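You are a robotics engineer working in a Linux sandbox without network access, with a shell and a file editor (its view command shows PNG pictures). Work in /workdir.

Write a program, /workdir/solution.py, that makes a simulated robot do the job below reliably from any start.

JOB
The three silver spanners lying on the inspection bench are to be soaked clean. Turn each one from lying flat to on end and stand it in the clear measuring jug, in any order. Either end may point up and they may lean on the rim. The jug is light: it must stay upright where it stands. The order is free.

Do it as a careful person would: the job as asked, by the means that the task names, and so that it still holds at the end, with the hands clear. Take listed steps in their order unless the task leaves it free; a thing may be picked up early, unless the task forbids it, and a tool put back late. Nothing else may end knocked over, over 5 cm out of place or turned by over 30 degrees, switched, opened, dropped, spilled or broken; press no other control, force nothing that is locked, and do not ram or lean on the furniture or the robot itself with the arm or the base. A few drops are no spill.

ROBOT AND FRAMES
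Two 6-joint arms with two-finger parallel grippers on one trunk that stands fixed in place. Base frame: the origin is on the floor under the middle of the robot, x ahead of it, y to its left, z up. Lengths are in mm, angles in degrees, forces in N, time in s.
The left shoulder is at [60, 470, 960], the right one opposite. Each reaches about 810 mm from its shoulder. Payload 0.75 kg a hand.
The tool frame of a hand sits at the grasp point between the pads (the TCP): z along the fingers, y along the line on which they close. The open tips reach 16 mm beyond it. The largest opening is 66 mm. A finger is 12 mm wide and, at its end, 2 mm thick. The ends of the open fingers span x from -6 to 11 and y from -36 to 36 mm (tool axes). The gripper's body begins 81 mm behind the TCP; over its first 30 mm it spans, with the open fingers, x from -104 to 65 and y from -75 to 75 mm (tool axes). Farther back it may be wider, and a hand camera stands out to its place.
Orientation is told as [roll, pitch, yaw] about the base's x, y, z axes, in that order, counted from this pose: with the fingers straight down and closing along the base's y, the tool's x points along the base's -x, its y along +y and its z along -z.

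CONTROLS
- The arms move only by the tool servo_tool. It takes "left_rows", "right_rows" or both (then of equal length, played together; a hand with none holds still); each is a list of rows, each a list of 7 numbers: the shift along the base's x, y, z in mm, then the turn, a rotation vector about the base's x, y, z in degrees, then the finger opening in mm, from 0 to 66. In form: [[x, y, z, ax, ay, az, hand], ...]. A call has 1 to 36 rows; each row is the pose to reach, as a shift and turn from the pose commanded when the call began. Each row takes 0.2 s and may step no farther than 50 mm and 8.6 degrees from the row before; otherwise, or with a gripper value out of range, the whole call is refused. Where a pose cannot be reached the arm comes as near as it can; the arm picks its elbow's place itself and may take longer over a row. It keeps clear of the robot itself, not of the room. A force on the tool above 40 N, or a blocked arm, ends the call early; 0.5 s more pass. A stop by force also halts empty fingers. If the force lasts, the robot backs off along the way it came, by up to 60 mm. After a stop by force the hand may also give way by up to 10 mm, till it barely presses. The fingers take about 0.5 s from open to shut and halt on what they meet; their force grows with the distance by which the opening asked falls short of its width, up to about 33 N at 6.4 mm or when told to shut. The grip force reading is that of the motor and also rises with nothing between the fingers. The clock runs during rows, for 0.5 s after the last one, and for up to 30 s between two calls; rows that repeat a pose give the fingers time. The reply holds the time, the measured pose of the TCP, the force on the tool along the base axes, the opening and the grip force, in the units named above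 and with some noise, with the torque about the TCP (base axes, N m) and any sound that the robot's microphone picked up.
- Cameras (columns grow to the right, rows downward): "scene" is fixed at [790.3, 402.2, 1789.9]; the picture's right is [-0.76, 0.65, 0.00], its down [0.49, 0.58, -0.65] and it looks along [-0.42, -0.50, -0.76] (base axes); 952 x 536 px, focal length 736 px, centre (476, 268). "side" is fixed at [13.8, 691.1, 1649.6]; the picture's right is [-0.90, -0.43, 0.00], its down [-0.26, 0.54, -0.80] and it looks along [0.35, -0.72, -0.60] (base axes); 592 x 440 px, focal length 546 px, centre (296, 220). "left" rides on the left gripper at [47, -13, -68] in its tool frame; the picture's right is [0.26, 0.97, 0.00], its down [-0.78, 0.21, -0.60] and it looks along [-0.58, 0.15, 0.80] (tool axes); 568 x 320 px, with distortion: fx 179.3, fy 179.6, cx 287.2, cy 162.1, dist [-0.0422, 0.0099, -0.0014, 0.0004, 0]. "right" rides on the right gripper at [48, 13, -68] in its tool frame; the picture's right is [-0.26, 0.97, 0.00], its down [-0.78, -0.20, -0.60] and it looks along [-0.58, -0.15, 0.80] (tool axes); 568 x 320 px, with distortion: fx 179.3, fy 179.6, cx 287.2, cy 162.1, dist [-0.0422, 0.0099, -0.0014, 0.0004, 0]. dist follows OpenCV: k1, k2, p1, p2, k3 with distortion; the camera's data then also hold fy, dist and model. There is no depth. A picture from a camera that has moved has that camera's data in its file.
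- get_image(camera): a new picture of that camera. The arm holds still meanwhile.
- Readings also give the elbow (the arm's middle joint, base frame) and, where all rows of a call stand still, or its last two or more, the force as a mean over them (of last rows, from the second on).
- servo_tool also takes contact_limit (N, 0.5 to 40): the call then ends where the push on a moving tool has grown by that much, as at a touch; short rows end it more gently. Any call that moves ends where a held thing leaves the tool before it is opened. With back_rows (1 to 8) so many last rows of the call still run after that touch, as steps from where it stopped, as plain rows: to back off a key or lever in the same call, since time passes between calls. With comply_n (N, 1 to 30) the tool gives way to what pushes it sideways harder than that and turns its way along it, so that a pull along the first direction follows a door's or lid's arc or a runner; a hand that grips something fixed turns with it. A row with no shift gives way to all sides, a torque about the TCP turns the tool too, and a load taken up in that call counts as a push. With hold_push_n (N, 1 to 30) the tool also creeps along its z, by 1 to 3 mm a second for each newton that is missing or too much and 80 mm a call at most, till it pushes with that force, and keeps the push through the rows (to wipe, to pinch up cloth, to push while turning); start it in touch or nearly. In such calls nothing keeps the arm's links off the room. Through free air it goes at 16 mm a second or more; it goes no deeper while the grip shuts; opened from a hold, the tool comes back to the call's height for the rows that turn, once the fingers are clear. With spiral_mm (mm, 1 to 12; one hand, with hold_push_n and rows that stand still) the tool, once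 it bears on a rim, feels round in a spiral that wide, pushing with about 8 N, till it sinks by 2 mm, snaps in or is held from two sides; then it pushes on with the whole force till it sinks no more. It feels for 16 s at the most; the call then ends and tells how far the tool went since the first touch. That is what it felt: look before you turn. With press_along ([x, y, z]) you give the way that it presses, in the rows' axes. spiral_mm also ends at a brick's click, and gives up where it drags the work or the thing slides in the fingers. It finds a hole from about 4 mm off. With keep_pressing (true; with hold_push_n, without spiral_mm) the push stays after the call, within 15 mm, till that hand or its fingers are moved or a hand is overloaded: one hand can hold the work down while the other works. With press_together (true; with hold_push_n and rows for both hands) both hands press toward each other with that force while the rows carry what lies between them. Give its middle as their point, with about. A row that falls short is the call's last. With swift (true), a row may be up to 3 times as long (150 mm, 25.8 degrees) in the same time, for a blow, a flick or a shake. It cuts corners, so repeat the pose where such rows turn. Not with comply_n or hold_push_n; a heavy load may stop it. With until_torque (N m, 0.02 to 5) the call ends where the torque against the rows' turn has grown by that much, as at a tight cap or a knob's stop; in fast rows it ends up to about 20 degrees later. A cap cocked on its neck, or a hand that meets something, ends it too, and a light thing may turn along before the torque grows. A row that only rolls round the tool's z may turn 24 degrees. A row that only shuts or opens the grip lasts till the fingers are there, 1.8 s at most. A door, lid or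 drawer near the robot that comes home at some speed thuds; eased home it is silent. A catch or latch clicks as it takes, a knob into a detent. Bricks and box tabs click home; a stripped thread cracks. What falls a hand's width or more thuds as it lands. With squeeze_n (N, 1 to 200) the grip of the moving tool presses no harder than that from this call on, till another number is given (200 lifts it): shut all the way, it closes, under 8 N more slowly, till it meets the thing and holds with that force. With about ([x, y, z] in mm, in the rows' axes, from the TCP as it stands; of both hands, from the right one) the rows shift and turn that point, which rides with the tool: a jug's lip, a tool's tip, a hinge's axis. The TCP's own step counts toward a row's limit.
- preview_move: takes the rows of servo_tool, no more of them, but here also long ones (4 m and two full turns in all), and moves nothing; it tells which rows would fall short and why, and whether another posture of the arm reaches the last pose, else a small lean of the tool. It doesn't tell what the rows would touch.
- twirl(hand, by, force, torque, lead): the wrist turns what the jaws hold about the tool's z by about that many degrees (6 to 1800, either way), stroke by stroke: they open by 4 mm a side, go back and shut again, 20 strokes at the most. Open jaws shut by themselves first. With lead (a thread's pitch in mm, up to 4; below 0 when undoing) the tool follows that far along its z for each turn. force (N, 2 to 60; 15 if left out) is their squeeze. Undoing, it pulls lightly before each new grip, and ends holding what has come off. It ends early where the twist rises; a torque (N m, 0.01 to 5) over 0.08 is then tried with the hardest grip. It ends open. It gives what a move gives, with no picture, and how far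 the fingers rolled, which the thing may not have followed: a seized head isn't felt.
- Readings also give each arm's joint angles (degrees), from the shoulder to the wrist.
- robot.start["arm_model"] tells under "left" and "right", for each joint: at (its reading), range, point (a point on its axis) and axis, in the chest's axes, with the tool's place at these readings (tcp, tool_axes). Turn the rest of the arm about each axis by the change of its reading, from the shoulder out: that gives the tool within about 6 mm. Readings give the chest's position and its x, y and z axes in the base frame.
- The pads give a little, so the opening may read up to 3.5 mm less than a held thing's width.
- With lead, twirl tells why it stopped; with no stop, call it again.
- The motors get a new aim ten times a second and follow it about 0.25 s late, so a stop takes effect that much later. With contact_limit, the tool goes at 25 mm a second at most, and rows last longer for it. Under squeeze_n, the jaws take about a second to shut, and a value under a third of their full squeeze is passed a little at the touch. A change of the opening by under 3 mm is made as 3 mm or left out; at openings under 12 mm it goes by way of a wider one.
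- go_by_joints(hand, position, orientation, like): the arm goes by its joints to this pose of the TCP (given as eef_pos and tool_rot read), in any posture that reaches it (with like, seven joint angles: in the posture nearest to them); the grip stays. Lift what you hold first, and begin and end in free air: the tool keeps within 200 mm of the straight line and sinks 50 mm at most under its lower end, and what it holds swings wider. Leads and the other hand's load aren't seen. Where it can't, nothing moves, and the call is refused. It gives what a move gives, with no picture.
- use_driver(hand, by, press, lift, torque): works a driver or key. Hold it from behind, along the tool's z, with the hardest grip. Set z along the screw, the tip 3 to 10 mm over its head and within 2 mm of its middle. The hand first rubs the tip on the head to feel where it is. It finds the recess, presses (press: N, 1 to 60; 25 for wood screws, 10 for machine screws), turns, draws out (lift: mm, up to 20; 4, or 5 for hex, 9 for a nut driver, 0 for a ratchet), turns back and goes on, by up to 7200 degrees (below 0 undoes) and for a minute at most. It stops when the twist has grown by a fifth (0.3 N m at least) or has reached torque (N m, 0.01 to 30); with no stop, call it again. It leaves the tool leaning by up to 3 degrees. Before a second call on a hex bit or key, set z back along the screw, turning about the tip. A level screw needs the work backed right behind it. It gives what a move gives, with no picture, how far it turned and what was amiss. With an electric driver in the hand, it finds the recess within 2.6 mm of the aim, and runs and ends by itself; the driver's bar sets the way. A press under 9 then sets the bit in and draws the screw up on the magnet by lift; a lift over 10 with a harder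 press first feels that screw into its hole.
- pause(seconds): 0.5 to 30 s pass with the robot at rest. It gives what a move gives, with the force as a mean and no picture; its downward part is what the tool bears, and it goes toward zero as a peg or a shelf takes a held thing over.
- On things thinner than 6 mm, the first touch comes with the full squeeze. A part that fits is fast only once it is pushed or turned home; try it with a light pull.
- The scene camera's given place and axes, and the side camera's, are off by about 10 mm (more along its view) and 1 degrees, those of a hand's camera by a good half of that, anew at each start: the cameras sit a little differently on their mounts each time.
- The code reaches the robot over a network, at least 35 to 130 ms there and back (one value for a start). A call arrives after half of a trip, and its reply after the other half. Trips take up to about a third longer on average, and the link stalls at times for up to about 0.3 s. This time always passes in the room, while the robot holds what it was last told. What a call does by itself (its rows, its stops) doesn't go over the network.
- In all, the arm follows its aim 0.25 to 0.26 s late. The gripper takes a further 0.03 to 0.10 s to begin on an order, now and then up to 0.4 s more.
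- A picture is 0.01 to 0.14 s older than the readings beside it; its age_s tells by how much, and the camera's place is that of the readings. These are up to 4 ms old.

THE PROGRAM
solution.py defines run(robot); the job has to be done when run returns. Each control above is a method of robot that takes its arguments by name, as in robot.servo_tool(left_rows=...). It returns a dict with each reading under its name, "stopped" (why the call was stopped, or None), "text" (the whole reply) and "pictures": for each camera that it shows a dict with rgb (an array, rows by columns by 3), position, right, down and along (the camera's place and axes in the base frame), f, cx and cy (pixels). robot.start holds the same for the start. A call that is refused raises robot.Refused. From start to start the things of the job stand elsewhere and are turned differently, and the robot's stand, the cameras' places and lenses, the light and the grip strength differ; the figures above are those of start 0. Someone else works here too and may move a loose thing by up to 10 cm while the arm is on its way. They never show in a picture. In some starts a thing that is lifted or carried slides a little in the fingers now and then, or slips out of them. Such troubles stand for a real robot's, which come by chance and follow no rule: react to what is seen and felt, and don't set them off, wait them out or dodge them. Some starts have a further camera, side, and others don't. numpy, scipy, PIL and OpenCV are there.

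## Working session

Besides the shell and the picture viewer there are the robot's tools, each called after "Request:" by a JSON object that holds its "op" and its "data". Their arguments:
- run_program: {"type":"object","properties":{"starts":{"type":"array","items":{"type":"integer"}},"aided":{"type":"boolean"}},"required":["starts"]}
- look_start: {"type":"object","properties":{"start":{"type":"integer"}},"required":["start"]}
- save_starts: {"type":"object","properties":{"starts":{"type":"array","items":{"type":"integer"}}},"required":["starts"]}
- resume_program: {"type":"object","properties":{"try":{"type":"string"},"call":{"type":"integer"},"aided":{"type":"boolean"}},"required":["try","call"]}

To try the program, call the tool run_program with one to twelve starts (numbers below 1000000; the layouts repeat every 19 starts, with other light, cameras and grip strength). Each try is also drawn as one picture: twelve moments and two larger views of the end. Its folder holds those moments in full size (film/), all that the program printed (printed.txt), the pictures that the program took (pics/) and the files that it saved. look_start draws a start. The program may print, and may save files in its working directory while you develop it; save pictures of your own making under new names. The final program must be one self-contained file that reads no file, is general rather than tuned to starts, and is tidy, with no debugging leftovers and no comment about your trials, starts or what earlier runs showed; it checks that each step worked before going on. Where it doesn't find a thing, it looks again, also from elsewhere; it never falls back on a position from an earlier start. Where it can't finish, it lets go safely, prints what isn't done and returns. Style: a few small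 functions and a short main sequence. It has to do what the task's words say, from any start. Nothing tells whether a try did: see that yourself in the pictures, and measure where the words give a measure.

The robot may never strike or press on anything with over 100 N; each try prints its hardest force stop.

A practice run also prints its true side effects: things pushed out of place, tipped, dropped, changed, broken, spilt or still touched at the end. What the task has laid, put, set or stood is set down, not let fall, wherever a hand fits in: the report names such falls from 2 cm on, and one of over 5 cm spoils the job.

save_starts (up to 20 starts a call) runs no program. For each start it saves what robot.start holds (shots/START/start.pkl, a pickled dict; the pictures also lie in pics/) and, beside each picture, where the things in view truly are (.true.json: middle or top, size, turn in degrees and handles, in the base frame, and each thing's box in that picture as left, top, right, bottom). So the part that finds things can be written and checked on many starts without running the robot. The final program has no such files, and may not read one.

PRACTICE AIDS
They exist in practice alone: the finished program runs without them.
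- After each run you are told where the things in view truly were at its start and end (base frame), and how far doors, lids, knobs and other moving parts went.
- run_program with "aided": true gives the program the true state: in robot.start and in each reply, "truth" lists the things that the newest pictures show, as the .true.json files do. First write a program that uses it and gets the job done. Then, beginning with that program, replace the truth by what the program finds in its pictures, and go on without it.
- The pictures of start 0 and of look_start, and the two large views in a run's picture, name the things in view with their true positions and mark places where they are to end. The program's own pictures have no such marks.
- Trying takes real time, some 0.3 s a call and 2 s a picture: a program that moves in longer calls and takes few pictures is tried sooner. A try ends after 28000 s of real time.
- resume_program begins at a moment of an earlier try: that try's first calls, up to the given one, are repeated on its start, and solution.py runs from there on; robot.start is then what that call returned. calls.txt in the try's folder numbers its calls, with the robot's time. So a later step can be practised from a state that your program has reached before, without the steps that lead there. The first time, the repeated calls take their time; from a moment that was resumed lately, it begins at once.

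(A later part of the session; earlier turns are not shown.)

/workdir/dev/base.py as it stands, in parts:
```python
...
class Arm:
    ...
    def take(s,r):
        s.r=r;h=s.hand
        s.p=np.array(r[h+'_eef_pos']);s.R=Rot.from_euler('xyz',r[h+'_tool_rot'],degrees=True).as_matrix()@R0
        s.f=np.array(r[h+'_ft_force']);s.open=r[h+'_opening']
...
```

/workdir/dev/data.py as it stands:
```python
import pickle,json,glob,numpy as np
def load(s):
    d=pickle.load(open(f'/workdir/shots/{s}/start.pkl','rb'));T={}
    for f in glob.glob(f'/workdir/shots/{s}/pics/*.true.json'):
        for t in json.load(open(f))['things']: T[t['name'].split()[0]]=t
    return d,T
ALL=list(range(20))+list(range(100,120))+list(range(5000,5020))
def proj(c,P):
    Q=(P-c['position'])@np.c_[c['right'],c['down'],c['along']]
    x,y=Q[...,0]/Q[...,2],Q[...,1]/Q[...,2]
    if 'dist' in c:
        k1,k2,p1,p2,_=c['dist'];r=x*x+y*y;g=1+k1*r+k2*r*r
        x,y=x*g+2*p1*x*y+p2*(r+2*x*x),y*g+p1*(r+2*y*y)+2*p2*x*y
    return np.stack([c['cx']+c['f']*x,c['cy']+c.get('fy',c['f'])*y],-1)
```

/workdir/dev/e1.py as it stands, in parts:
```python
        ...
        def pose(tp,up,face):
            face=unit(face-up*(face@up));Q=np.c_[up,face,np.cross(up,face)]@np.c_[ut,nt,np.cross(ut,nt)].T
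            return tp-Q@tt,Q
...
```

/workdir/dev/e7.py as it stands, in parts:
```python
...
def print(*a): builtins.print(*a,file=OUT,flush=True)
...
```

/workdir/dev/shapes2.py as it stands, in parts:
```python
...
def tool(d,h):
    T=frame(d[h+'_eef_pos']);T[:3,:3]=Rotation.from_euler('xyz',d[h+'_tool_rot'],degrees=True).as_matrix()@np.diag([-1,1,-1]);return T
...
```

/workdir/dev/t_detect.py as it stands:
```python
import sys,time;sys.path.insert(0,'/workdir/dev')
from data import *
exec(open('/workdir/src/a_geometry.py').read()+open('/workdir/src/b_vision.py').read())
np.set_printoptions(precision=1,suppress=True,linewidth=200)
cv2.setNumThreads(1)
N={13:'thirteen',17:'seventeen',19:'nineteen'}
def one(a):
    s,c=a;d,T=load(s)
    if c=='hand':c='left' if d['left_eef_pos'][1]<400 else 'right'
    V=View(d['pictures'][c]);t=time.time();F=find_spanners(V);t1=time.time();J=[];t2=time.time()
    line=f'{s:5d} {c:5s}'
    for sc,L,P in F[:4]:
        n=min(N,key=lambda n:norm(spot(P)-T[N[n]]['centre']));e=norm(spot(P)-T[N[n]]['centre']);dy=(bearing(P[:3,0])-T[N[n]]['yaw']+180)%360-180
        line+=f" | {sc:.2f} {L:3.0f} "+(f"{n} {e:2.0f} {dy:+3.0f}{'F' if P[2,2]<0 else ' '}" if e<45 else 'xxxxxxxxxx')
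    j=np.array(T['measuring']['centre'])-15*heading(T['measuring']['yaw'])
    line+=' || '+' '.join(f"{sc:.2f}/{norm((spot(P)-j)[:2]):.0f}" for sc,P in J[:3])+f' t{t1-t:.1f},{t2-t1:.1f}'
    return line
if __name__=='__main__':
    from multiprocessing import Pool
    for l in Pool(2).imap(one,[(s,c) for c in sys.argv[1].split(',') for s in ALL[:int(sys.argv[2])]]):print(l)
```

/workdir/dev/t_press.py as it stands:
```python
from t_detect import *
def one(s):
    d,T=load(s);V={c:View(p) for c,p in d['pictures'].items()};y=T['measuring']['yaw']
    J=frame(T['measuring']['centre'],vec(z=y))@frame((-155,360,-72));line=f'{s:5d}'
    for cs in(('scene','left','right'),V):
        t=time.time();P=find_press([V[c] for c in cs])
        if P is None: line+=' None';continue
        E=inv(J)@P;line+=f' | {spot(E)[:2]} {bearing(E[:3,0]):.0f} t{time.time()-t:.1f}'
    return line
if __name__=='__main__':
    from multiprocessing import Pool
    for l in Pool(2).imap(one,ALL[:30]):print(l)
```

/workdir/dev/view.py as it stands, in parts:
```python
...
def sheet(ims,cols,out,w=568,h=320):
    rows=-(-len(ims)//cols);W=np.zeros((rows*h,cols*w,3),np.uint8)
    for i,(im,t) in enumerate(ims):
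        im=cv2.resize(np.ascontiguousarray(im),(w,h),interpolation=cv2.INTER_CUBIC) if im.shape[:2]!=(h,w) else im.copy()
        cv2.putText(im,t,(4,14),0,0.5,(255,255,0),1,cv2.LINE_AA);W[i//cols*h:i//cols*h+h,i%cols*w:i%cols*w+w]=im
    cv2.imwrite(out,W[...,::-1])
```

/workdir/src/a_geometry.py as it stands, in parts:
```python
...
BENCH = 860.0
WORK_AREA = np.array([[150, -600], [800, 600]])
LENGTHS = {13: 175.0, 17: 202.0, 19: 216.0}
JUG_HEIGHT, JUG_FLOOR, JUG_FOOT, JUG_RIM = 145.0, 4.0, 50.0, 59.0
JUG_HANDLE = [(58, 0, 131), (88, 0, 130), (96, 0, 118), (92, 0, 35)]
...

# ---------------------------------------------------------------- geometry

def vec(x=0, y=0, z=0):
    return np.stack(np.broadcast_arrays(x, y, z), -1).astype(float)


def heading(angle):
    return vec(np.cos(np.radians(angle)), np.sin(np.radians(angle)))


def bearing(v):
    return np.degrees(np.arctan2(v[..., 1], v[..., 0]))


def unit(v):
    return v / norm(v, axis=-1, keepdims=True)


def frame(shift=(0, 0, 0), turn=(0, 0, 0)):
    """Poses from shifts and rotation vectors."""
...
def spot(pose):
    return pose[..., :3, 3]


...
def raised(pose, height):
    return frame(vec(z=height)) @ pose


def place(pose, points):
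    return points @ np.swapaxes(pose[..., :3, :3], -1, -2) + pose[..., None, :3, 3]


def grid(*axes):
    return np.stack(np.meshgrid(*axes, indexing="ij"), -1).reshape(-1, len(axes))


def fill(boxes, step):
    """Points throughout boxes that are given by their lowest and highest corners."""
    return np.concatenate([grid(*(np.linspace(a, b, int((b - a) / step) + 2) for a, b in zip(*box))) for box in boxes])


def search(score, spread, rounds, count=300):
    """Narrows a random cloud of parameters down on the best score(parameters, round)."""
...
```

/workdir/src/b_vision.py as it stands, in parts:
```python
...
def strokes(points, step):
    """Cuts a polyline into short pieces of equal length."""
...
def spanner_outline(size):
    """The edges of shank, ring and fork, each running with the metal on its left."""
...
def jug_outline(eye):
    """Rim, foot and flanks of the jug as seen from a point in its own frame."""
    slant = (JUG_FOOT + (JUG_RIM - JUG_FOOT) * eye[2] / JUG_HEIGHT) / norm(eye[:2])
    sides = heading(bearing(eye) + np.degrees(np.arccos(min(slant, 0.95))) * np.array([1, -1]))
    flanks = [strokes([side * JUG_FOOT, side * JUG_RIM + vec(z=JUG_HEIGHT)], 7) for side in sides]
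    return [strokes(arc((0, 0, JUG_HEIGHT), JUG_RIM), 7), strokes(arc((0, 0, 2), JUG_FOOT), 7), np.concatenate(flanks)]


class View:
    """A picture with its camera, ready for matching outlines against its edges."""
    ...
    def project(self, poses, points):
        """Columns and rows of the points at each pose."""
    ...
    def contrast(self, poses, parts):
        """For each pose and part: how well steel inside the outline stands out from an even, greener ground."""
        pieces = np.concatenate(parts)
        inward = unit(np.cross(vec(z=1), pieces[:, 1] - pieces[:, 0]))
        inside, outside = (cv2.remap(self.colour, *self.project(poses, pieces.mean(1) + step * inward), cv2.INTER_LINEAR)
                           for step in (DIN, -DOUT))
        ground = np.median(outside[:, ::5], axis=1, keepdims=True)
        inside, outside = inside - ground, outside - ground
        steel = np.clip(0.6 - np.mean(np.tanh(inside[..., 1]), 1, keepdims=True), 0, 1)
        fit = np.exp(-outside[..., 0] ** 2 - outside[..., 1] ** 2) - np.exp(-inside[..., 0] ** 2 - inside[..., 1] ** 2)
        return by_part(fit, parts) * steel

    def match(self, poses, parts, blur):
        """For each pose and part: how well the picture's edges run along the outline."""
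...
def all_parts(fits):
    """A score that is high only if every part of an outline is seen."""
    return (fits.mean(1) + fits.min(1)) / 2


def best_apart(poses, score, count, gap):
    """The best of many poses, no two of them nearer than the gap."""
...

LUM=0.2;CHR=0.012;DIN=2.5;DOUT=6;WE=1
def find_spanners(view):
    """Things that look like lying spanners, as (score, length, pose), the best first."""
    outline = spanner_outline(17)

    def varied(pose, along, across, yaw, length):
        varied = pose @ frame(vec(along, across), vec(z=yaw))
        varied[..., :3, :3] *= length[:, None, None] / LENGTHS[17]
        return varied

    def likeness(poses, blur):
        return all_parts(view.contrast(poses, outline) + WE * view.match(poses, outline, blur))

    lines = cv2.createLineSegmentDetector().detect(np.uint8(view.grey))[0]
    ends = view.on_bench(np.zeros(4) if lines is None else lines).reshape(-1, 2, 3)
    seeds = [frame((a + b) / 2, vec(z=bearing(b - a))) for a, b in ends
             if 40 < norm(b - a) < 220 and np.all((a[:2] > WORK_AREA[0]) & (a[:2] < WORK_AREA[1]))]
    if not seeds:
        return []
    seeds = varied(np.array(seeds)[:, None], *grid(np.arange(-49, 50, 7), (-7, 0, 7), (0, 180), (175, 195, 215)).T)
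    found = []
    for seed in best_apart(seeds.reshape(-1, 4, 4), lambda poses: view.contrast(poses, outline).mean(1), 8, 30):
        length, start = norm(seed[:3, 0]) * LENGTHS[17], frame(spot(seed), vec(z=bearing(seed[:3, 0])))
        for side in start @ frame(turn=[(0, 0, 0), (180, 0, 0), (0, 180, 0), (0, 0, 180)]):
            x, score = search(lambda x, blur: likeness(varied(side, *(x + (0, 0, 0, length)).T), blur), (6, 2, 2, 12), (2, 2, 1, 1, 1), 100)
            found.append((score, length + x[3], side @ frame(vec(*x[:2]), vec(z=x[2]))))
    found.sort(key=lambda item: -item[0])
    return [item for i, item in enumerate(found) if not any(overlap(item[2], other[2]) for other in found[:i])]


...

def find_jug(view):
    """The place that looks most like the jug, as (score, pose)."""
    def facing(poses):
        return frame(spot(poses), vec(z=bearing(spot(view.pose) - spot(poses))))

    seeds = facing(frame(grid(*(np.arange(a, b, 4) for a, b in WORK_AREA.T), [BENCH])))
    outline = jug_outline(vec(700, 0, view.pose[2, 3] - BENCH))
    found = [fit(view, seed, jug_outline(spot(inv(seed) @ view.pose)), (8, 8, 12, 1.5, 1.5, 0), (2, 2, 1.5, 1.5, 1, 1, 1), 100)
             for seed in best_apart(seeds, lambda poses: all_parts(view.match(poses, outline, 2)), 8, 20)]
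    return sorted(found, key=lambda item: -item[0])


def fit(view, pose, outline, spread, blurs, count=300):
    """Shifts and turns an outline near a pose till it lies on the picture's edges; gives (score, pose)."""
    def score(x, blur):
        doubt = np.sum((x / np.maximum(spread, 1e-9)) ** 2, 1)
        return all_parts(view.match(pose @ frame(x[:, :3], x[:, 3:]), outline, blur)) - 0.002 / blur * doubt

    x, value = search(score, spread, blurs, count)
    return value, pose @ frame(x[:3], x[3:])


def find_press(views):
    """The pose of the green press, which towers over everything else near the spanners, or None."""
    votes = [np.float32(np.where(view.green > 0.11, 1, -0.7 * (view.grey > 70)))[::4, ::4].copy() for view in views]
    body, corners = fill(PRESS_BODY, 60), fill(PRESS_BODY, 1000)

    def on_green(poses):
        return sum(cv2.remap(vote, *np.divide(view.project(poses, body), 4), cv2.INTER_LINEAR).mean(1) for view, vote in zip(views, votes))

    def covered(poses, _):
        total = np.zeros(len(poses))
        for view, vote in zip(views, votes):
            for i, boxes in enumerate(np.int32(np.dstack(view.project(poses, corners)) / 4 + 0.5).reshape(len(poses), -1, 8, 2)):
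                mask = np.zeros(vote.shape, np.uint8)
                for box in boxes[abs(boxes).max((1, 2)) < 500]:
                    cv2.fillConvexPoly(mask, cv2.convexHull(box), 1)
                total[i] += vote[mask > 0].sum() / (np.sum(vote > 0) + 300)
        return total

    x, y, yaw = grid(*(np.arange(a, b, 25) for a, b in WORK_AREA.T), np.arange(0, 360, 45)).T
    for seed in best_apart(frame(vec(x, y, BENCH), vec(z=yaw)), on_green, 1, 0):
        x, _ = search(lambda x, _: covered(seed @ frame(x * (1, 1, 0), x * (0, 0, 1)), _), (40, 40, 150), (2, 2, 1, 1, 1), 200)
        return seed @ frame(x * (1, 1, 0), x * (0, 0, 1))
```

View /workdir/pics/sheet_b.png

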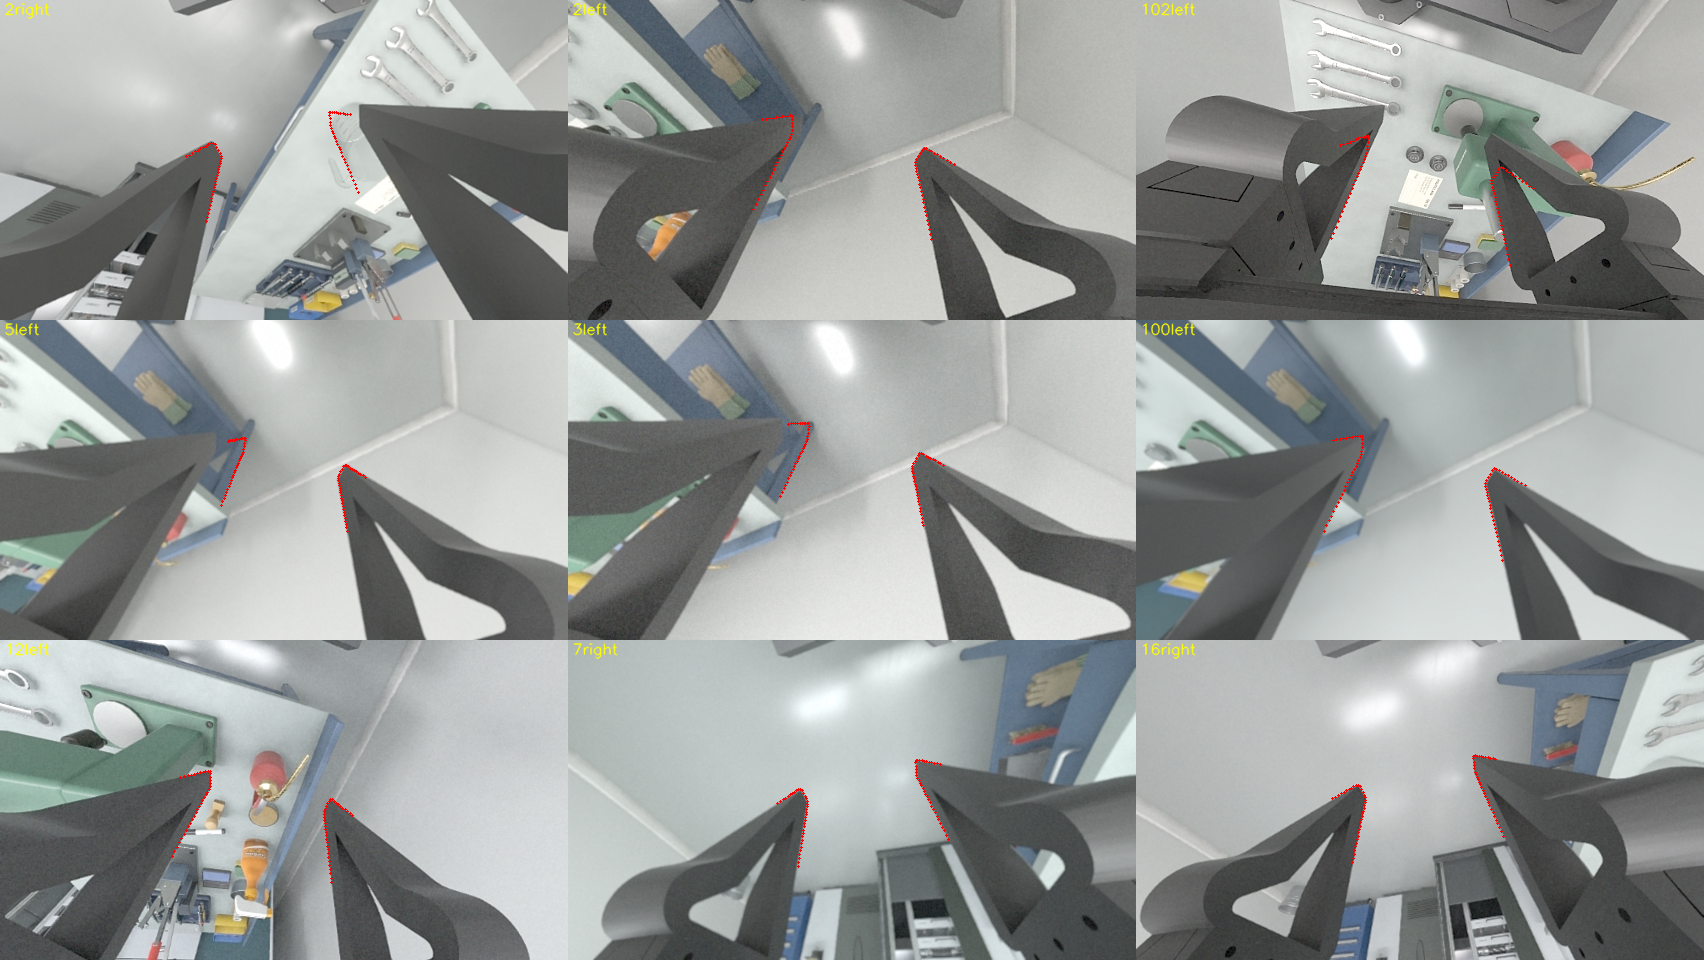

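```bash
cd /workdir && python3 - <<'E'
s=open('src/b_vision.py').read()
s=s.replace("(40, 40, 150), (2, 2, 1, 1, 1), 200)","(60, 60, 150), (2, 2, 1, 1, 1, 1), 700)")
s+='''def find_mount(view, tool, opening):
    """Where the hand camera truly sits on the tool, from where it sees the fingertips; gives (score, pose)."""
    edges = [vec([12, 7, -3, -13], side * (opening / 2 + np.array([5.5, 0, 0, 1.2])), [-4, 16, 16, -24]) for side in (1, -1)]
    outline = [strokes(edge[i:i + 2], 2) for edge in edges for i in range(3)]
    shifts = grid(np.arange(-21, 22, 1.5), np.arange(-21, 22, 1.5), np.arange(-39, 40, 2)) @ view.pose[:3, :3].T
    seeds = best_apart(frame(shifts) @ tool, lambda poses: all_parts(view.match(poses, outline, 2)), 4, 5)
    score, fingers = best_of(fit(view, seed, outline, (2, 2, 2, 0.4, 0.4, 0.4), (1.5, 1, 1, 1, 1), 100) for seed in [tool, *seeds])
    return score, inv(fingers) @ view.pose


def best_of(results):
    return max(results, key=lambda result: result[0], default=(0, None))


'''
open('src/b_vision.py','w').write(s)
E
cat > dev/t_finger.py <<'E'
from t_detect import *;from view import sheet
def one(a):
    s,c=a;d,T=load(s)
    P=frame(d[c+'_eef_pos']);P[:3,:3]=Rotation.from_euler('xyz',d[c+'_tool_rot'],degrees=True).as_matrix()@np.diag([-1,1,-1])
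    V=View(d['pictures'][c]);sc,M=find_mount(V,P,66);e=spot(inv(V.pose)@P@M);V.pose=P@M
    im=np.uint8(255*(V.rgb/255.)**.55)
    for sd in(1,-1):
      for a in zip(*V.project(P,vec([12,7,-3,-13],sd*(33+np.array([5.5,0,0,1.2])),[-4,16,16,-24]))):cv2.circle(im,tuple(int(k+.5) for k in a),2,(255,0,0),-1)
    return sc,e,im,f'{s}{c} {sc:.2f} {e}'
from multiprocessing import Pool
R=sorted(Pool(2).map(one,[(s,c) for s in ALL for c in('left','right')]),key=lambda r:r[0])
X=np.array([r[1] for r in R]);print(X.mean(0),X.std(0),X.min(0),X.max(0),np.array([r[0] for r in R[:20]])*100)
sheet([r[2:] for r in R[:7]+[R[X[:,2].argmax()],R[X[:,2].argmin()]]],3,'pics/sheet_b.png',480,270)
E
export OMP_NUM_THREADS=1 OPENBLAS_NUM_THREADS=1; python3 dev/t_finger.py; python3 dev/t_press.py | awk '{printf "%s;  ", $0} NR%2==0{print ""}'
```

```text
[0.1 1.6 1.4] [3.5 3.6 6.7] [-10.1  -9.  -16.3] [ 9.7 12.5 19.3] [18.6 21.5 21.8 22.  22.5 22.6 25.1 25.5 26.  27.9 28.7 29.3 30.1 30.8 31.8 32.8 33.3 33.5 33.9 37.3]
    0 | [ 0.  10.6] 8 t1.3 | [-6.6 16.4] 9 t1.4;      1 | [-3.1  9.7] -2 t1.3 | [-5.8  5.1] 0 t1.4;  
    2 | [-21.4 145.9] 29 t1.1 | [28.2  5.5] 6 t1.3;      3 | [  9.1 -26.7] 1 t1.0 | [  6.1 -10. ] 1 t1.5;  
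    4 | [ -4.1 -23. ] -178 t1.0 | [ -1.8 -20.2] -179 t1.2;      5 | [ 7.1 19.1] 3 t1.2 | [ 2.1 16.6] 4 t1.6;  
    6 | [1.5 1. ] 0 t1.0 | [-0.   7.8] 1 t1.3;      7 | [  1.6 -22.7] 1 t1.0 | [-1.1  2.6] -1 t1.2;  
    8 | [ 10.9 -14.6] 1 t1.0 | [ 2.4 -4.8] 7 t1.4;      9 | [ 5.  14.1] 6 t1.1 | [2.6 9.5] 2 t1.4;  
   10 | [ 9.9 21. ] 0 t1.1 | [3.7 9.1] 1 t1.6;     11 | [-5.4 -0. ] -0 t1.2 | [-2.4  0. ] -3 t1.4;  
   12 | [ 14.4 -31.6] 3 t1.1 | [ 15.4 -31.2] 3 t1.3;     13 | [13.8  6. ] -10 t1.0 | [-1.9 -2.4] 0 t1.3;  
   14 | [-6.9 -1.2] 14 t1.0 | [-6.7 -2. ] 10 t1.3;     15 | [11.3  2.4] -2 t1.1 | [9.7 0.2] -1 t1.6;  
   16 | [-8.9 -5.4] 5 t1.2 | [-8.4  2.5] 8 t1.3;     17 | [-5.2 18.2] 7 t1.2 | [-2.3  4.6] 8 t1.4;  
   18 | [-0.7  0.5] 175 t1.0 | [-4.7 10.6] -0 t1.3;     19 | [-7.5 19.3] 13 t1.0 | [-16.   17.2] 15 t1.5;  
  100 | [19.5 -4.1] -4 t1.1 | [11.1 -7.2] -3 t1.4;    101 | [-12.2 -13.5] -7 t1.1 | [  0.9 -12.1] 4 t1.4;  
  102 | [-1.6 -0.1] 173 t0.9 | [-6.8  0.8] 177 t1.2;    103 | [6.4 4.8] 7 t1.1 | [6.8 6.2] 7 t1.3;  
  104 | [ 7.3 20.5] 1 t1.0 | [ 7.4 15.2] 2 t1.3;    105 | [ 3.5 18.4] 3 t0.9 | [-0.8  2.4] 7 t1.3;  
  106 | [-3.7  5.2] 5 t1.0 | [-4.5  8.6] 3 t1.3;    107 | [1.6 2.9] -0 t1.0 | [-0.2 -2.9] 3 t1.3;  
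  108 | [17.9 -6.3] 177 t0.9 | [11.5 10.7] 1 t1.2;    109 | [  1.1 -11.2] 4 t1.0 | [ 4.2 35.1] -1 t1.4;  
```

View /workdir/pics/sheet_b.png

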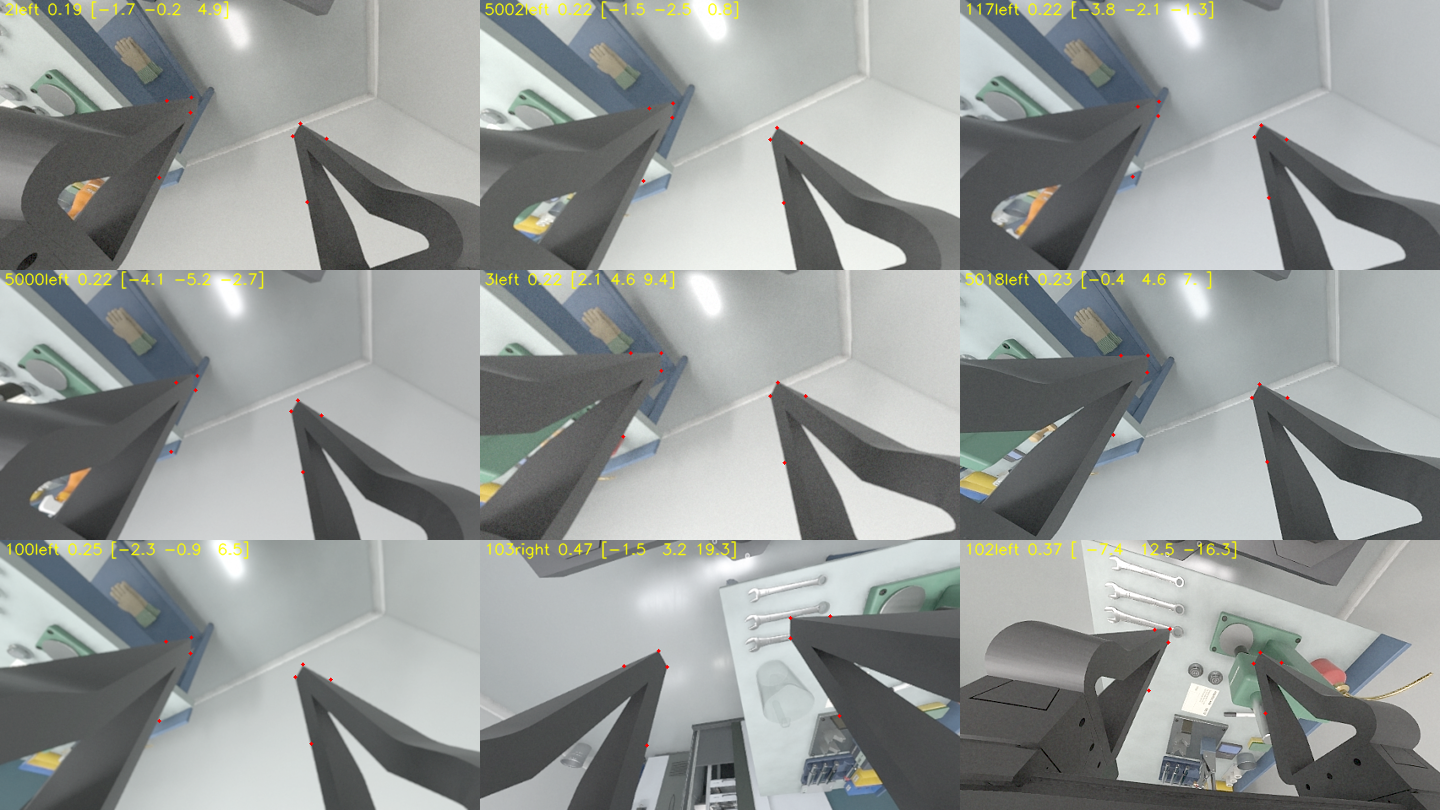

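```bash
cd /workdir && python3 - <<'E'
s=open('src/b_vision.py').read()
s=s.replace("LUM=0.2;CHR=0.012;DIN=2.5;DOUT=6;WE=1\n","").replace("/ LUM","/ 0.2").replace("/ CHR","/ 0.012").replace("(DIN, -DOUT)","(2.5, -6)").replace("WE * ","")
s=s.replace("            found.append((score, length + x[3]","            if score > 0.6 and 155 < length + x[3] < 250:\n                found.append((score, length + x[3]")
a=s.index('def find_jug');b=s.index('def fit(')
s=s[:a]+'''def find_jug(view, area=WORK_AREA):
    """The place within the area that looks most like the jug, as (score, pose)."""
    places = grid(*(np.arange(a, b, 4) for a, b in area.T), [BENCH])
    to_eye = spot(view.pose) - places
    outline = jug_outline(vec(np.median(norm(to_eye[:, :2], axis=1)), 0, to_eye[0, 2]))
    seeds = best_apart(frame(places, vec(z=bearing(to_eye))), lambda poses: all_parts(view.match(poses, outline, 2)), 8, 20)
    return best_of(fit_jug(view, seed, 10, 1.5) for seed in seeds)


def fit_jug(view, jug, shift, tilt):
    middle = frame(vec(z=100))
    outline = [part - spot(middle) for part in jug_outline(spot(inv(jug) @ view.pose))]
    score, pose = fit(view, jug @ middle, outline, (shift, shift, shift, tilt, tilt, 0), (4, 3, 3, 2, 2, 1.5, 1.5, 1, 1, 1))
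    return score, pose @ inv(middle)


def turn_to_handle(view, jug):
    poses = jug @ frame(turn=vec(z=np.arange(0, 360, 2)))
    bar = [strokes(np.add(JUG_HANDLE, shift), 7) for shift in ((5, 5, 5), (-5, -5, -5), (5, -5, 5), (-5, 5, -5))]
    return poses[view.match(poses, bar, 1.5).mean(1).argmax()]


def fit_spanner(view, size, pose, pivot, spread):
    """Refines a spanner's pose; the turns are about the point at `pivot` along it."""
    outline = [part - vec(pivot) for part in spanner_outline(size)]
    score, pose = fit(view, pose @ frame(vec(pivot)), outline, spread, (4, 3, 3, 2, 2, 1.5, 1.5, 1.5))
    return score, pose @ frame(vec(-pivot))


'''+s[b:]
open('src/b_vision.py','w').write(s)
s=open('src/a_geometry.py').read()
s=s.replace('''

# ---------------------------------------------------------------- geometry''','''PRESS_ROOM = [((-60, -135, 0), (60, 135, 22)), ((-50, -110, 0), (50, 110, 330)), ((-70, -45, 0), (70, 45, 455))]
JUG_SPOUT_AND_HANDLE = [((-71, -10, 132), (-60, 10, 145)), ((60, -7, 30), (103, 7, 138))]

SHOULDERS = {"left": np.array([60.0, 470, 960]), "right": np.array([60.0, -470, 960])}
LINK, WRIST_TO_TCP = 303.0, 200.0
HAND_BODY = [((-15, -75, -108), (19, 75, -81)), ((-25, -25, -200), (25, 25, -81)),
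             ((44, -24, -87), (65, 24, -67)), ((-106, -21, -142), (-58, 21, -102))]
FINGERTIP = (4, 0, 16)
OPEN = 48.0
# Where the spanners stand, seen from the shoulder: the foot's place (ahead, left) and the bearing of the rest on the rim.
SLOTS = [(-2, 16, 45), (-8, -16, -45), (-30, 0, 0)]


# ---------------------------------------------------------------- geometry''')
s=s.replace('''def place(pose''','''def levelled(pose, height):
    """The pose laid flat at a height over the bench, with the same side up."""
    return frame((*pose[:2, 3], BENCH + height), vec(z=bearing(pose[:3, 0]))) @ frame(turn=vec(180 * (pose[2, 2] < 0)))


def about(point, turn):
    return frame(point, turn) @ frame(-point)


def place(pose''')
open('src/a_geometry.py','w').write(s)
E
cat > src/c_plan.py <<'E'
# ---------------------------------------------------------------- planning

def euler(order, *angles):
    return Rotation.from_euler(order, np.stack(angles, -1), degrees=True)


def elbow_bend(reach):
    return np.degrees(np.arccos(np.minimum(reach / (2 * LINK), 1)))


def posture(hand, tool):
    """The wrist's distance, bearing and angle from the vertical, seen from the shoulder, and its three joint angles."""
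    wrist = spot(tool) - WRIST_TO_TCP * tool[..., :3, 2] - SHOULDERS[hand]
    reach, pan, slope = norm(wrist, axis=-1), bearing(wrist), np.degrees(np.arccos(unit(wrist)[..., 2]))
    turn = euler("ZY", pan, slope + elbow_bend(reach)).inv() * Rotation.from_matrix(tool[..., :3, :3])
    return np.concatenate([vec(reach, pan, slope), turn.as_euler("ZYZ", degrees=True)], -1)


def tool_at(hand, postures):
    reach, pan, slope, *joints = postures.T
    turn = euler("ZY", pan, slope + elbow_bend(reach)) * euler("ZYZ", *joints)
    wrist = SHOULDERS[hand] + euler("ZY", pan, slope).apply(vec(z=reach))
    return frame(wrist, turn.as_rotvec(degrees=True)) @ frame(vec(z=WRIST_TO_TCP))


def lifted(hand, tool, height):
    """The tool raised as by the shoulder alone, which keeps it in reach."""
    out = (spot(tool) - SHOULDERS[hand]) * (1, 1, 0)
    return raised(about(spot(tool), np.degrees(np.cross(out, vec(z=height)) / np.sum(out ** 2, -1, keepdims=True))) @ tool, height)


def excess(value, limit, step):
    return (np.maximum(value - limit, 0) / step) ** 2


def strain(hand, tools):
    """A cost that grows near full stretch, joint limits and a straight wrist."""
    reach, _, slope, roll, bend, twist = posture(hand, tools).T
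    return (excess(reach, 540, 15) + excess(reach, 580, 4) + excess(230, reach, 15) + excess(slope - elbow_bend(reach), 72, 3)
            + excess(abs(roll), 145, 8) + excess(abs(twist), 150, 8) + excess(20, bend, 4) + excess(bend, 112, 4))


def hand_points(opening):
    fingers = [((low, -opening / 2 - thick, back), (high, opening / 2 + thick, front)) for low, high, thick, back, front in
               ((-4, 9, 3, 0, 16), (-12, 17, 11, -25, -8), (-22, 25, 28, -81, -40))]
    return fill(fingers + HAND_BODY, 16)


def spanner_boxes(size):
    half, ring, head, shank = LENGTHS[size] / 2, 0.7 * size + 1.4, 1.14 * size, 0.55 * size
    return [((-half, -ring, -5), (2 * ring - half, ring, 5)), ((-half, -shank, -3), (half, shank, 3)),
            ((half - 1.8 * head, -head, -4), (half, head, 4))]


class World:
    """What is known of the bench. Standing spanners are kept by their shift from the jug."""

    def __init__(self):
        self.jug = self.press = self.fan = None
        self.lying, self.standing, self.vacated = {}, {}, []

    def left_to_do(self):
        return [size for size in LENGTHS if size not in self.standing]

    def room(self, points, but=None):
        """The distance from each point to the nearest thing other than the given spanner."""
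        things = [(pose, spanner_boxes(size)) for size, pose in self.lying.items() if size != but]
        things += [(frame(spot(self.jug)) @ pose, spanner_boxes(size)) for size, pose in self.standing.items()]
        things += [(self.jug, JUG_SPOUT_AND_HANDLE)] + [(self.press, PRESS_ROOM)] * (self.press is not None)
        x, y, z = np.moveaxis(points - spot(self.jug), -1, 0)
        room = np.hypot(np.hypot(x, y) - np.interp(z, (0, JUG_HEIGHT), (JUG_FOOT, JUG_RIM)), np.maximum(z - JUG_HEIGHT, 0)) - 1
        for pose, boxes in things:
            local = np.float32(np.moveaxis(place(inv(pose), points), -1, 0)).copy()
            for box in boxes:
                room = np.minimum(room, np.sqrt(sum((axis - np.clip(axis, a, b)) ** 2 for axis, a, b in zip(local, *box))))
        return room

    def cost(self, hand, tools, opening, but=None):
        """How awkward each tool pose is for the arm, and how near it brings hand and forearm to things."""
        points = hand_points(opening)
        wanted = np.clip(0.3 * (22 - points[:, 2]), 0, 24)
        reach, pan, slope = posture(hand, tools).T[:3]
        elbow = SHOULDERS[hand] + euler("ZY", pan, slope - elbow_bend(reach)).apply(vec(z=LINK))
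        forearm = np.linspace(elbow, spot(tools @ frame(vec(z=-WRIST_TO_TCP))), 12, axis=1)
        return (strain(hand, tools) + excess(wanted, self.room(place(tools, points), but), 4).max(1)
                + excess(60, self.room(forearm).min(1), 10))


def grip_pose(end, offset, lean, skew=0):
    """The tool in the frame of a lying spanner; it leans toward the end that will point up (0: fork, 180: ring)."""
    return (frame(turn=vec(z=end)) @ frame(vec(offset, 0, -6), vec(z=skew)) @ frame(turn=vec(y=lean))
            @ frame(turn=vec(180)) @ frame(-vec(*FINGERTIP)))


def face_up(spanner):
    return frame(spot(spanner), vec(z=bearing(spanner[:3, 0])))


def stand_poses(size, grip, foot, top, facing):
    """Spanners with the lower end at foot, the shank through top and the side that is away from the hand toward facing."""
    up = unit(top - foot)
    x = up * np.sign(grip[0, 0])
    y = unit(np.cross(heading(facing) * np.sign(grip[2, 2]), x))
    poses = frame(foot + up * LENGTHS[size] / 2)
    poses[..., :3, :3] = np.stack([x, y, np.cross(x, y)], -1)
    return poses


def way_in(size, grip, foot, rest, facing):
    """The spanner's poses, as shifts from the jug: upright over the rim, half way down, nearly there, and standing."""
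    entry = foot * 0.5 - 8 * heading(facing)
    return [stand_poses(size, grip, low + vec(z=height), low + (rest - foot) * lean + vec(z=height + JUG_HEIGHT - JUG_FLOOR), facing)
            for low, height, lean in ((entry, 175, 0), (entry, 85, 0.5), (foot, 28, 0.8), (foot, JUG_FLOOR + 2, 1))]


def plan_stand(world, hand, size, grip, now=None):
    """The best way to stand a spanner that is held with this grip, as (cost, way in)."""
    fan = bearing(spot(world.jug) - SHOULDERS[hand]) if world.fan is None else world.fan
    slot, spread = np.r_[SLOTS[len(world.standing)], 0, 0], np.array([9, 9, 18, 22, 5])
    body = fill(spanner_boxes(size), 12)

    def way(x):
        ahead, left, rest, twist, gap = (slot + x).T
        radius = JUG_RIM - 9 - 10 * abs(heading(twist)[..., 1]) - abs(gap)
        foot = ahead[..., None] * heading(fan) + left[..., None] * heading(fan + 90)
        return way_in(size, grip, foot, radius[..., None] * heading(fan + rest), fan + rest + twist)

    def score(x, _):
        entry, half, low, final = (frame(spot(world.jug)) @ poses for poses in way(x))
        cost = 0.4 * np.sum((x / spread) ** 2, 1) + np.max([strain(hand, poses @ grip) for poses in (entry, half, final)], 0)
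        if now is not None:
            cost += excess(abs(posture(hand, final @ grip)[:, 3] - posture(hand, now)[3]), 80, 10)
        good = np.argsort(cost)[:120]
        tight = [world.room(place(poses[good], body), size).min(1) for poses in (half, low, final)]
        cost[good] += (world.cost(hand, final[good] @ grip, size + 14, size) - strain(hand, final[good] @ grip)
                       + excess(9, tight[0], 5) + excess(9, tight[1], 5) + excess(4, tight[2], 2) - 1e6)
        return -cost - 1e6

    x, value = search(score, spread, (3, 2, 1, 1), 120)
    return -value, way(x)


def plan_pick(world, busy):
    """The next move, as (hand, size, grip, goal). With a goal, the spanner is first to be laid there, where it is easier to take."""
    options = []
    for hand, (rank, size) in product(SHOULDERS, enumerate(sorted(world.lying))):
        extra, length, spanner = 2 * rank + 3 * (hand != busy), LENGTHS[size], face_up(world.lying[size])
        end, offset, lean = np.r_[grid([0], [0.18], np.arange(-4, 30, 8)), grid([180], [0.22, 0.29], np.arange(-4, 30, 8))].T
        grips = grip_pose(end, offset * length, lean)
        drags = grip_pose(*(kinds := grid([0, 180], [0, 0.15 * length, 0.22 * length], [0, 20, 38], [0, -12, 12, -24, 24])).T)
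        drag_costs = world.cost(hand, spanner @ drags, OPEN, size) + (kinds[:, 2] / 50) ** 2 + (kinds[:, 3] / 25) ** 2
        for goal in [None] + world.vacated:
            costs = extra + world.cost(hand, (spanner if goal is None else goal) @ grips, OPEN, size) + ((lean - 4) / 20) ** 2
            if goal is not None:
                costs += 2 + drag_costs.min() + excess(12, world.room(place(goal, fill(spanner_boxes(size), 12)), size).min(), 1)
            options += [(cost, hand, size, grip, goal, drags[drag_costs.argmin()]) for cost, grip in zip(costs, grips)]
    best, choice = np.inf, None
    for cost, hand, size, grip, goal, drag in sorted(options, key=lambda option: option[0]):
        if cost + 1.5 < best and (total := cost + plan_stand(world, hand, size, grip)[0]) < best:
            best, choice = total, (hand, size, grip if goal is None else drag, goal)
    return best, choice


E
cat > dev/t_plan.py <<'E'
from t_detect import *
exec(open('/workdir/src/c_plan.py').read())
def one(s):
    d,T=load(s);W=World();y=T['measuring']['yaw'];J=frame(T['measuring']['centre'],vec(z=y))
    W.jug=J@frame((-15,0,-72));W.press=J@frame((-155,360,-72));W.lying={n:levelled(frame(T[k]['centre'],vec(z=T[k]['yaw'])),6) for n,k in N.items()}
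    busy=None;out=[f'start {s} {spot(W.jug)}']
    while W.lying:
        t=time.time();c,(h,n,G,goal)=plan_pick(W,busy);t=time.time()-t;busy=h;tool=W.lying[n]@G
        out.append(f"  {c:.1f} {h} {n} tip{place(G,np.array([FINGERTIP]))[0,0]:.0f} lean{np.degrees(np.arcsin(-G[2,0])):.0f} az{bearing(G[:3,0]):.0f} {'drag' if goal is not None else ''} q{posture(h,tool).round()} room{W.room(place(tool,fill(HAND_BODY,8)),n).min():.0f} t{t:.1f}")
        if goal is not None:W.lying[n]=goal;continue
        c,way=plan_stand(W,h,n,G);P=frame(spot(W.jug))@way[-1]
        if W.fan is None:W.fan=bearing(spot(W.jug)-SHOULDERS[h])
        up=P[:3,0]*np.sign(P[2,0]);foot=frame(turn=vec(z=-W.fan))[:3,:3]@(spot(way[-1])-up*LENGTHS[n]/2)
        out[-1]+=f"\n        stand {c:.1f} foot{foot[:2].round()} lean{np.degrees(np.arccos(up[2])):.0f} az{bearing(up)-W.fan:.0f} tool{bearing((P@G)[:3,2])-W.fan:.0f} q{posture(h,P@G).round()} entry{posture(h,frame(spot(W.jug))@way[0]@G).round()} room{W.room(place(P@G,fill(HAND_BODY,8)),n).min():.0f}"
        W.standing[n]=way[-1];W.vacated.append(W.lying.pop(n))
    return '\n'.join(out)
if __name__=='__main__':
    from multiprocessing import Pool
    for l in Pool(2).imap(one,[0,1,2,4,6,7,10,16]):print(l)
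E
export OMP_NUM_THREADS=1 OPENBLAS_NUM_THREADS=1; time python3 dev/t_plan.py
```

```text
start 0 [550. -90. 860.]
  7.8 right 17 tip36 lean28 az0  q[439.  42.  78.  31.  43. -68.] room39 t2.9
        stand 1.3 foot[ 3. 20.] lean15 az1 tool24 q[547.  33.  71.  32.  44. 142.] entry[540.  30.  55.  35.  45. 140.] room31
  8.1 right 19 tip48 lean38 az-12 drag q[436.  35.  80.  47.  35. -77.] room19 t3.6
  4.0 right 19 tip39 lean20 az0  q[458.  44.  77.  19.  50. -56.] room29 t1.5
        stand 1.3 foot[-11. -20.] lean19 az-7 tool-23 q[ 534.   42.   71.  -35.   38. -139.] entry[ 515.   46.   55.  -48.   35. -127.] room23
  18.1 right 13 tip32 lean28 az0  q[401.  48.  77.  31.  37. -64.] room88 t5.6
        stand 16.7 foot[-24.   3.] lean27 az-14 tool-19 q[ 564.   41.   71.  -15.   55. -155.] entry[ 516.   46.   56.  -36.   39. -138.] room15
start 1 [500. -40. 860.]
  7.5 right 17 tip36 lean28 az0  q[441.  51.  78.  27.  40. -57.] room39 t3.2
        stand 1.0 foot[ 1. 17.] lean16 az6 tool26 q[546.  39.  71.  31.  46. 141.] entry[538.  36.  55.  37.  46. 137.] room32
  8.1 right 19 tip48 lean38 az-12 drag q[429.  44.  80.  44.  29. -68.] room19 t3.8
  4.0 right 19 tip39 lean20 az0  q[463.  53.  77.  16.  48. -46.] room29 t1.4
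        stand 1.3 foot[-11. -20.] lean19 az-9 tool-25 q[ 530.   49.   71.  -39.   39. -134.] entry[ 514.   53.   55.  -52.   38. -124.] room24
  17.5 right 13 tip32 lean28 az0  q[411.  58.  77.  26.  34. -51.] room88 t6.0
        stand 16.1 foot[-22.  10.] lean24 az7 tool27 q[554.  40.  71.  24.  53. 148.] entry[516.  36.  56.  39.  41. 135.] room18
start 2 [ 466.4 -310.4  860. ]
  6.6 right 17 tip36 lean28 az0  q[319.  44.  73.   1.  21.  -2.] room39 t1.2
        stand 0.1 foot[-2. 18.] lean16 az23 tool43 q[406.  10.  63.  50.  50. 105.] entry[435.  -0.  44.  58.  65. 106.] room30
  9.8 right 19 tip0 lean38 az-156 drag q[563.  44.  83. -16. 110. 154.] room33 t1.8
  3.7 right 19 tip39 lean20 az0  q[347.  44.  72.   1.  32.  -1.] room28 t1.1
        stand 1.0 foot[-12. -18.] lean19 az-18 tool-34 q[ 378.   32.   63.  -59.   40. -103.] entry[ 398.   42.   43.  -66.   53. -103.] room21
  14.3 right 13 tip32 lean28 az0  q[329.  55.  74. -13.  22.  21.] room88 t2.5
        stand 12.9 foot[-32.  -7.] lean30 az11 tool10 q[397.  19.  62.  11.  38. 160.] entry[373.  12.  39.  33.  33. 142.] room16
start 4 [600.  10. 860.]
  11.6 left 17 tip-59 lean12 az180  q[502. -41.  77. -10.  61.  53.] room66 t2.9
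        stand 6.5 foot[-2. 19.] lean12 az10 tool9 q[568. -41.  75.  25.  21. 153.] entry[569. -43.  61.  29.  24. 151.] room28
  12.1 left 19 tip0 lean38 az-156 drag q[488. -39.  81. -33.  32.  51.] room33 t4.7
  8.3 left 19 tip-63 lean4 az180  q[520. -43.  77.  -3.  69.  48.] room74 t3.8
        stand 6.3 foot[-11. -19.] lean14 az-11 tool11 q[558. -47.  77.  66.  19. 115.] entry[554. -46.  62.  63.  17. 117.] room27
  36.9 left 13 tip-51 lean20 az180  q[443. -44.  76. -19.  48.  57.] room60 t5.1
        stand 36.3 foot[-26. -11.] lean17 az-5 tool-12 q[ 581.  -38.   74.  -19.   39. -159.] entry[ 570.  -37.   60.  -26.   33. -153.] room29
start 6 [550. -40. 860.]
  11.4 right 17 tip36 lean20 az0  q[495.  49.  78.  16.  53. -50.] room28 t3.6
        stand 5.7 foot[ 1. 15.] lean18 az2 tool18 q[560.  37.  73.  30.  38. 147.] entry[536.  35.  58.  40.  32. 137.] room23
  9.1 right 19 tip48 lean38 az-12 drag q[466.  40.  81.  41.  35. -68.] room19 t3.7
  4.9 right 19 tip39 lean20 az0  q[494.  48.  78.  17.  53. -50.] room29 t1.7
        stand 2.3 foot[ -7. -24.] lean16 az-7 tool-17 q[ 546.   43.   72.  -29.   33. -146.] entry[ 537.   47.   57.  -38.   32. -140.] room33
  26.8 right 13 tip32 lean28 az0  q[438.  53.  78.  27.  39. -56.] room88 t6.0
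        stand 25.4 foot[-5.  4.] lean20 az8 tool13 q[575.  39.  72.  14.  49. 161.] entry[545.  37.  58.  24.  38. 153.] room15
start 7 [500. 110. 860.]
  5.8 left 13 tip-51 lean20 az180  q[308. -43.  70. -23.  39.  63.] room60 t1.8
        stand 2.2 foot[-8. 11.] lean20 az12 tool25 q[493. -45.  70.  42.  37. 127.] entry[475. -50.  53.  58.  37. 115.] room18
  1.8 left 17 tip-59 lean12 az180  q[366. -39.  72. -13.  48.  59.] room66 t1.1
        stand 1.6 foot[-11. -24.] lean20 az-2 tool-18 q[ 468.  -36.   70.  -54.   23. -122.] entry[ 452.  -32.   52.  -69.   23. -108.] room25
  8.3 left 19 tip-63 lean4 az180  q[428. -37.  74.  -4.  58.  55.] room18 t4.6
        stand 6.1 foot[-27.  -0.] lean27 az-13 tool-14 q[ 469.  -36.   70.  -49.   19. -124.] entry[432. -31.  54. -99.  22. -78.] room23
start 10 [550.  10. 860.]
  6.5 left 17 tip-59 lean12 az180  q[467. -45.  76. -10.  56.  50.] room66 t3.0
        stand 1.4 foot[-2. 21.] lean14 az14 tool14 q[544. -45.  74.  40.  21. 135.] entry[540. -48.  59.  49.  24. 129.] room27
  8.6 left 19 tip-63 lean4 az180  q[527. -42.  77.  -3.  70.  49.] room18 t4.6
        stand 2.7 foot[ -9. -19.] lean19 az8 tool12 q[548. -49.  75.  51.  21. 125.] entry[524. -50.  61.  80.  18. 100.] room22
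  20.0 left 13 tip-51 lean28 az180  q[387. -46.  76. -33.  37.  67.] room42 t5.1
        stand 18.5 foot[-23.  18.] lean15 az17 tool13 q[563. -44.  71.  15.  42. 158.] entry[566. -48.  57.  23.  44. 154.] room38
start 16 [600.  60. 860.]
  6.9 left 17 tip-59 lean12 az180  q[472. -36.  76. -11.  58.  59.] room66 t2.4
        stand 1.7 foot[-1. 22.] lean14 az13 tool14 q[550. -39.  74.  39.  22. 137.] entry[546. -42.  60.  47.  25. 131.] room27
  5.7 left 19 tip-63 lean4 az180  q[535. -35.  78.  -3.  72.  56.] room18 t3.1
        stand 1.4 foot[-15. -16.] lean18 az-17 tool-15 q[ 545.  -35.   75.  -51.   20. -124.] entry[ 529.  -31.   61.  -79.   21. -100.] room25
  20.0 left 13 tip-51 lean20 az180  q[411. -39.  75. -22.  47.  65.] room60 t4.7
        stand 19.3 foot[-23.   6.] lean23 az-14 tool-11 q[ 581.  -35.   73.  -14.   45. -159.] entry[ 546.  -32.   59.  -34.   31. -144.] room29
real	0m50.500s
user	1m25.268s
sys	0m13.799s
```

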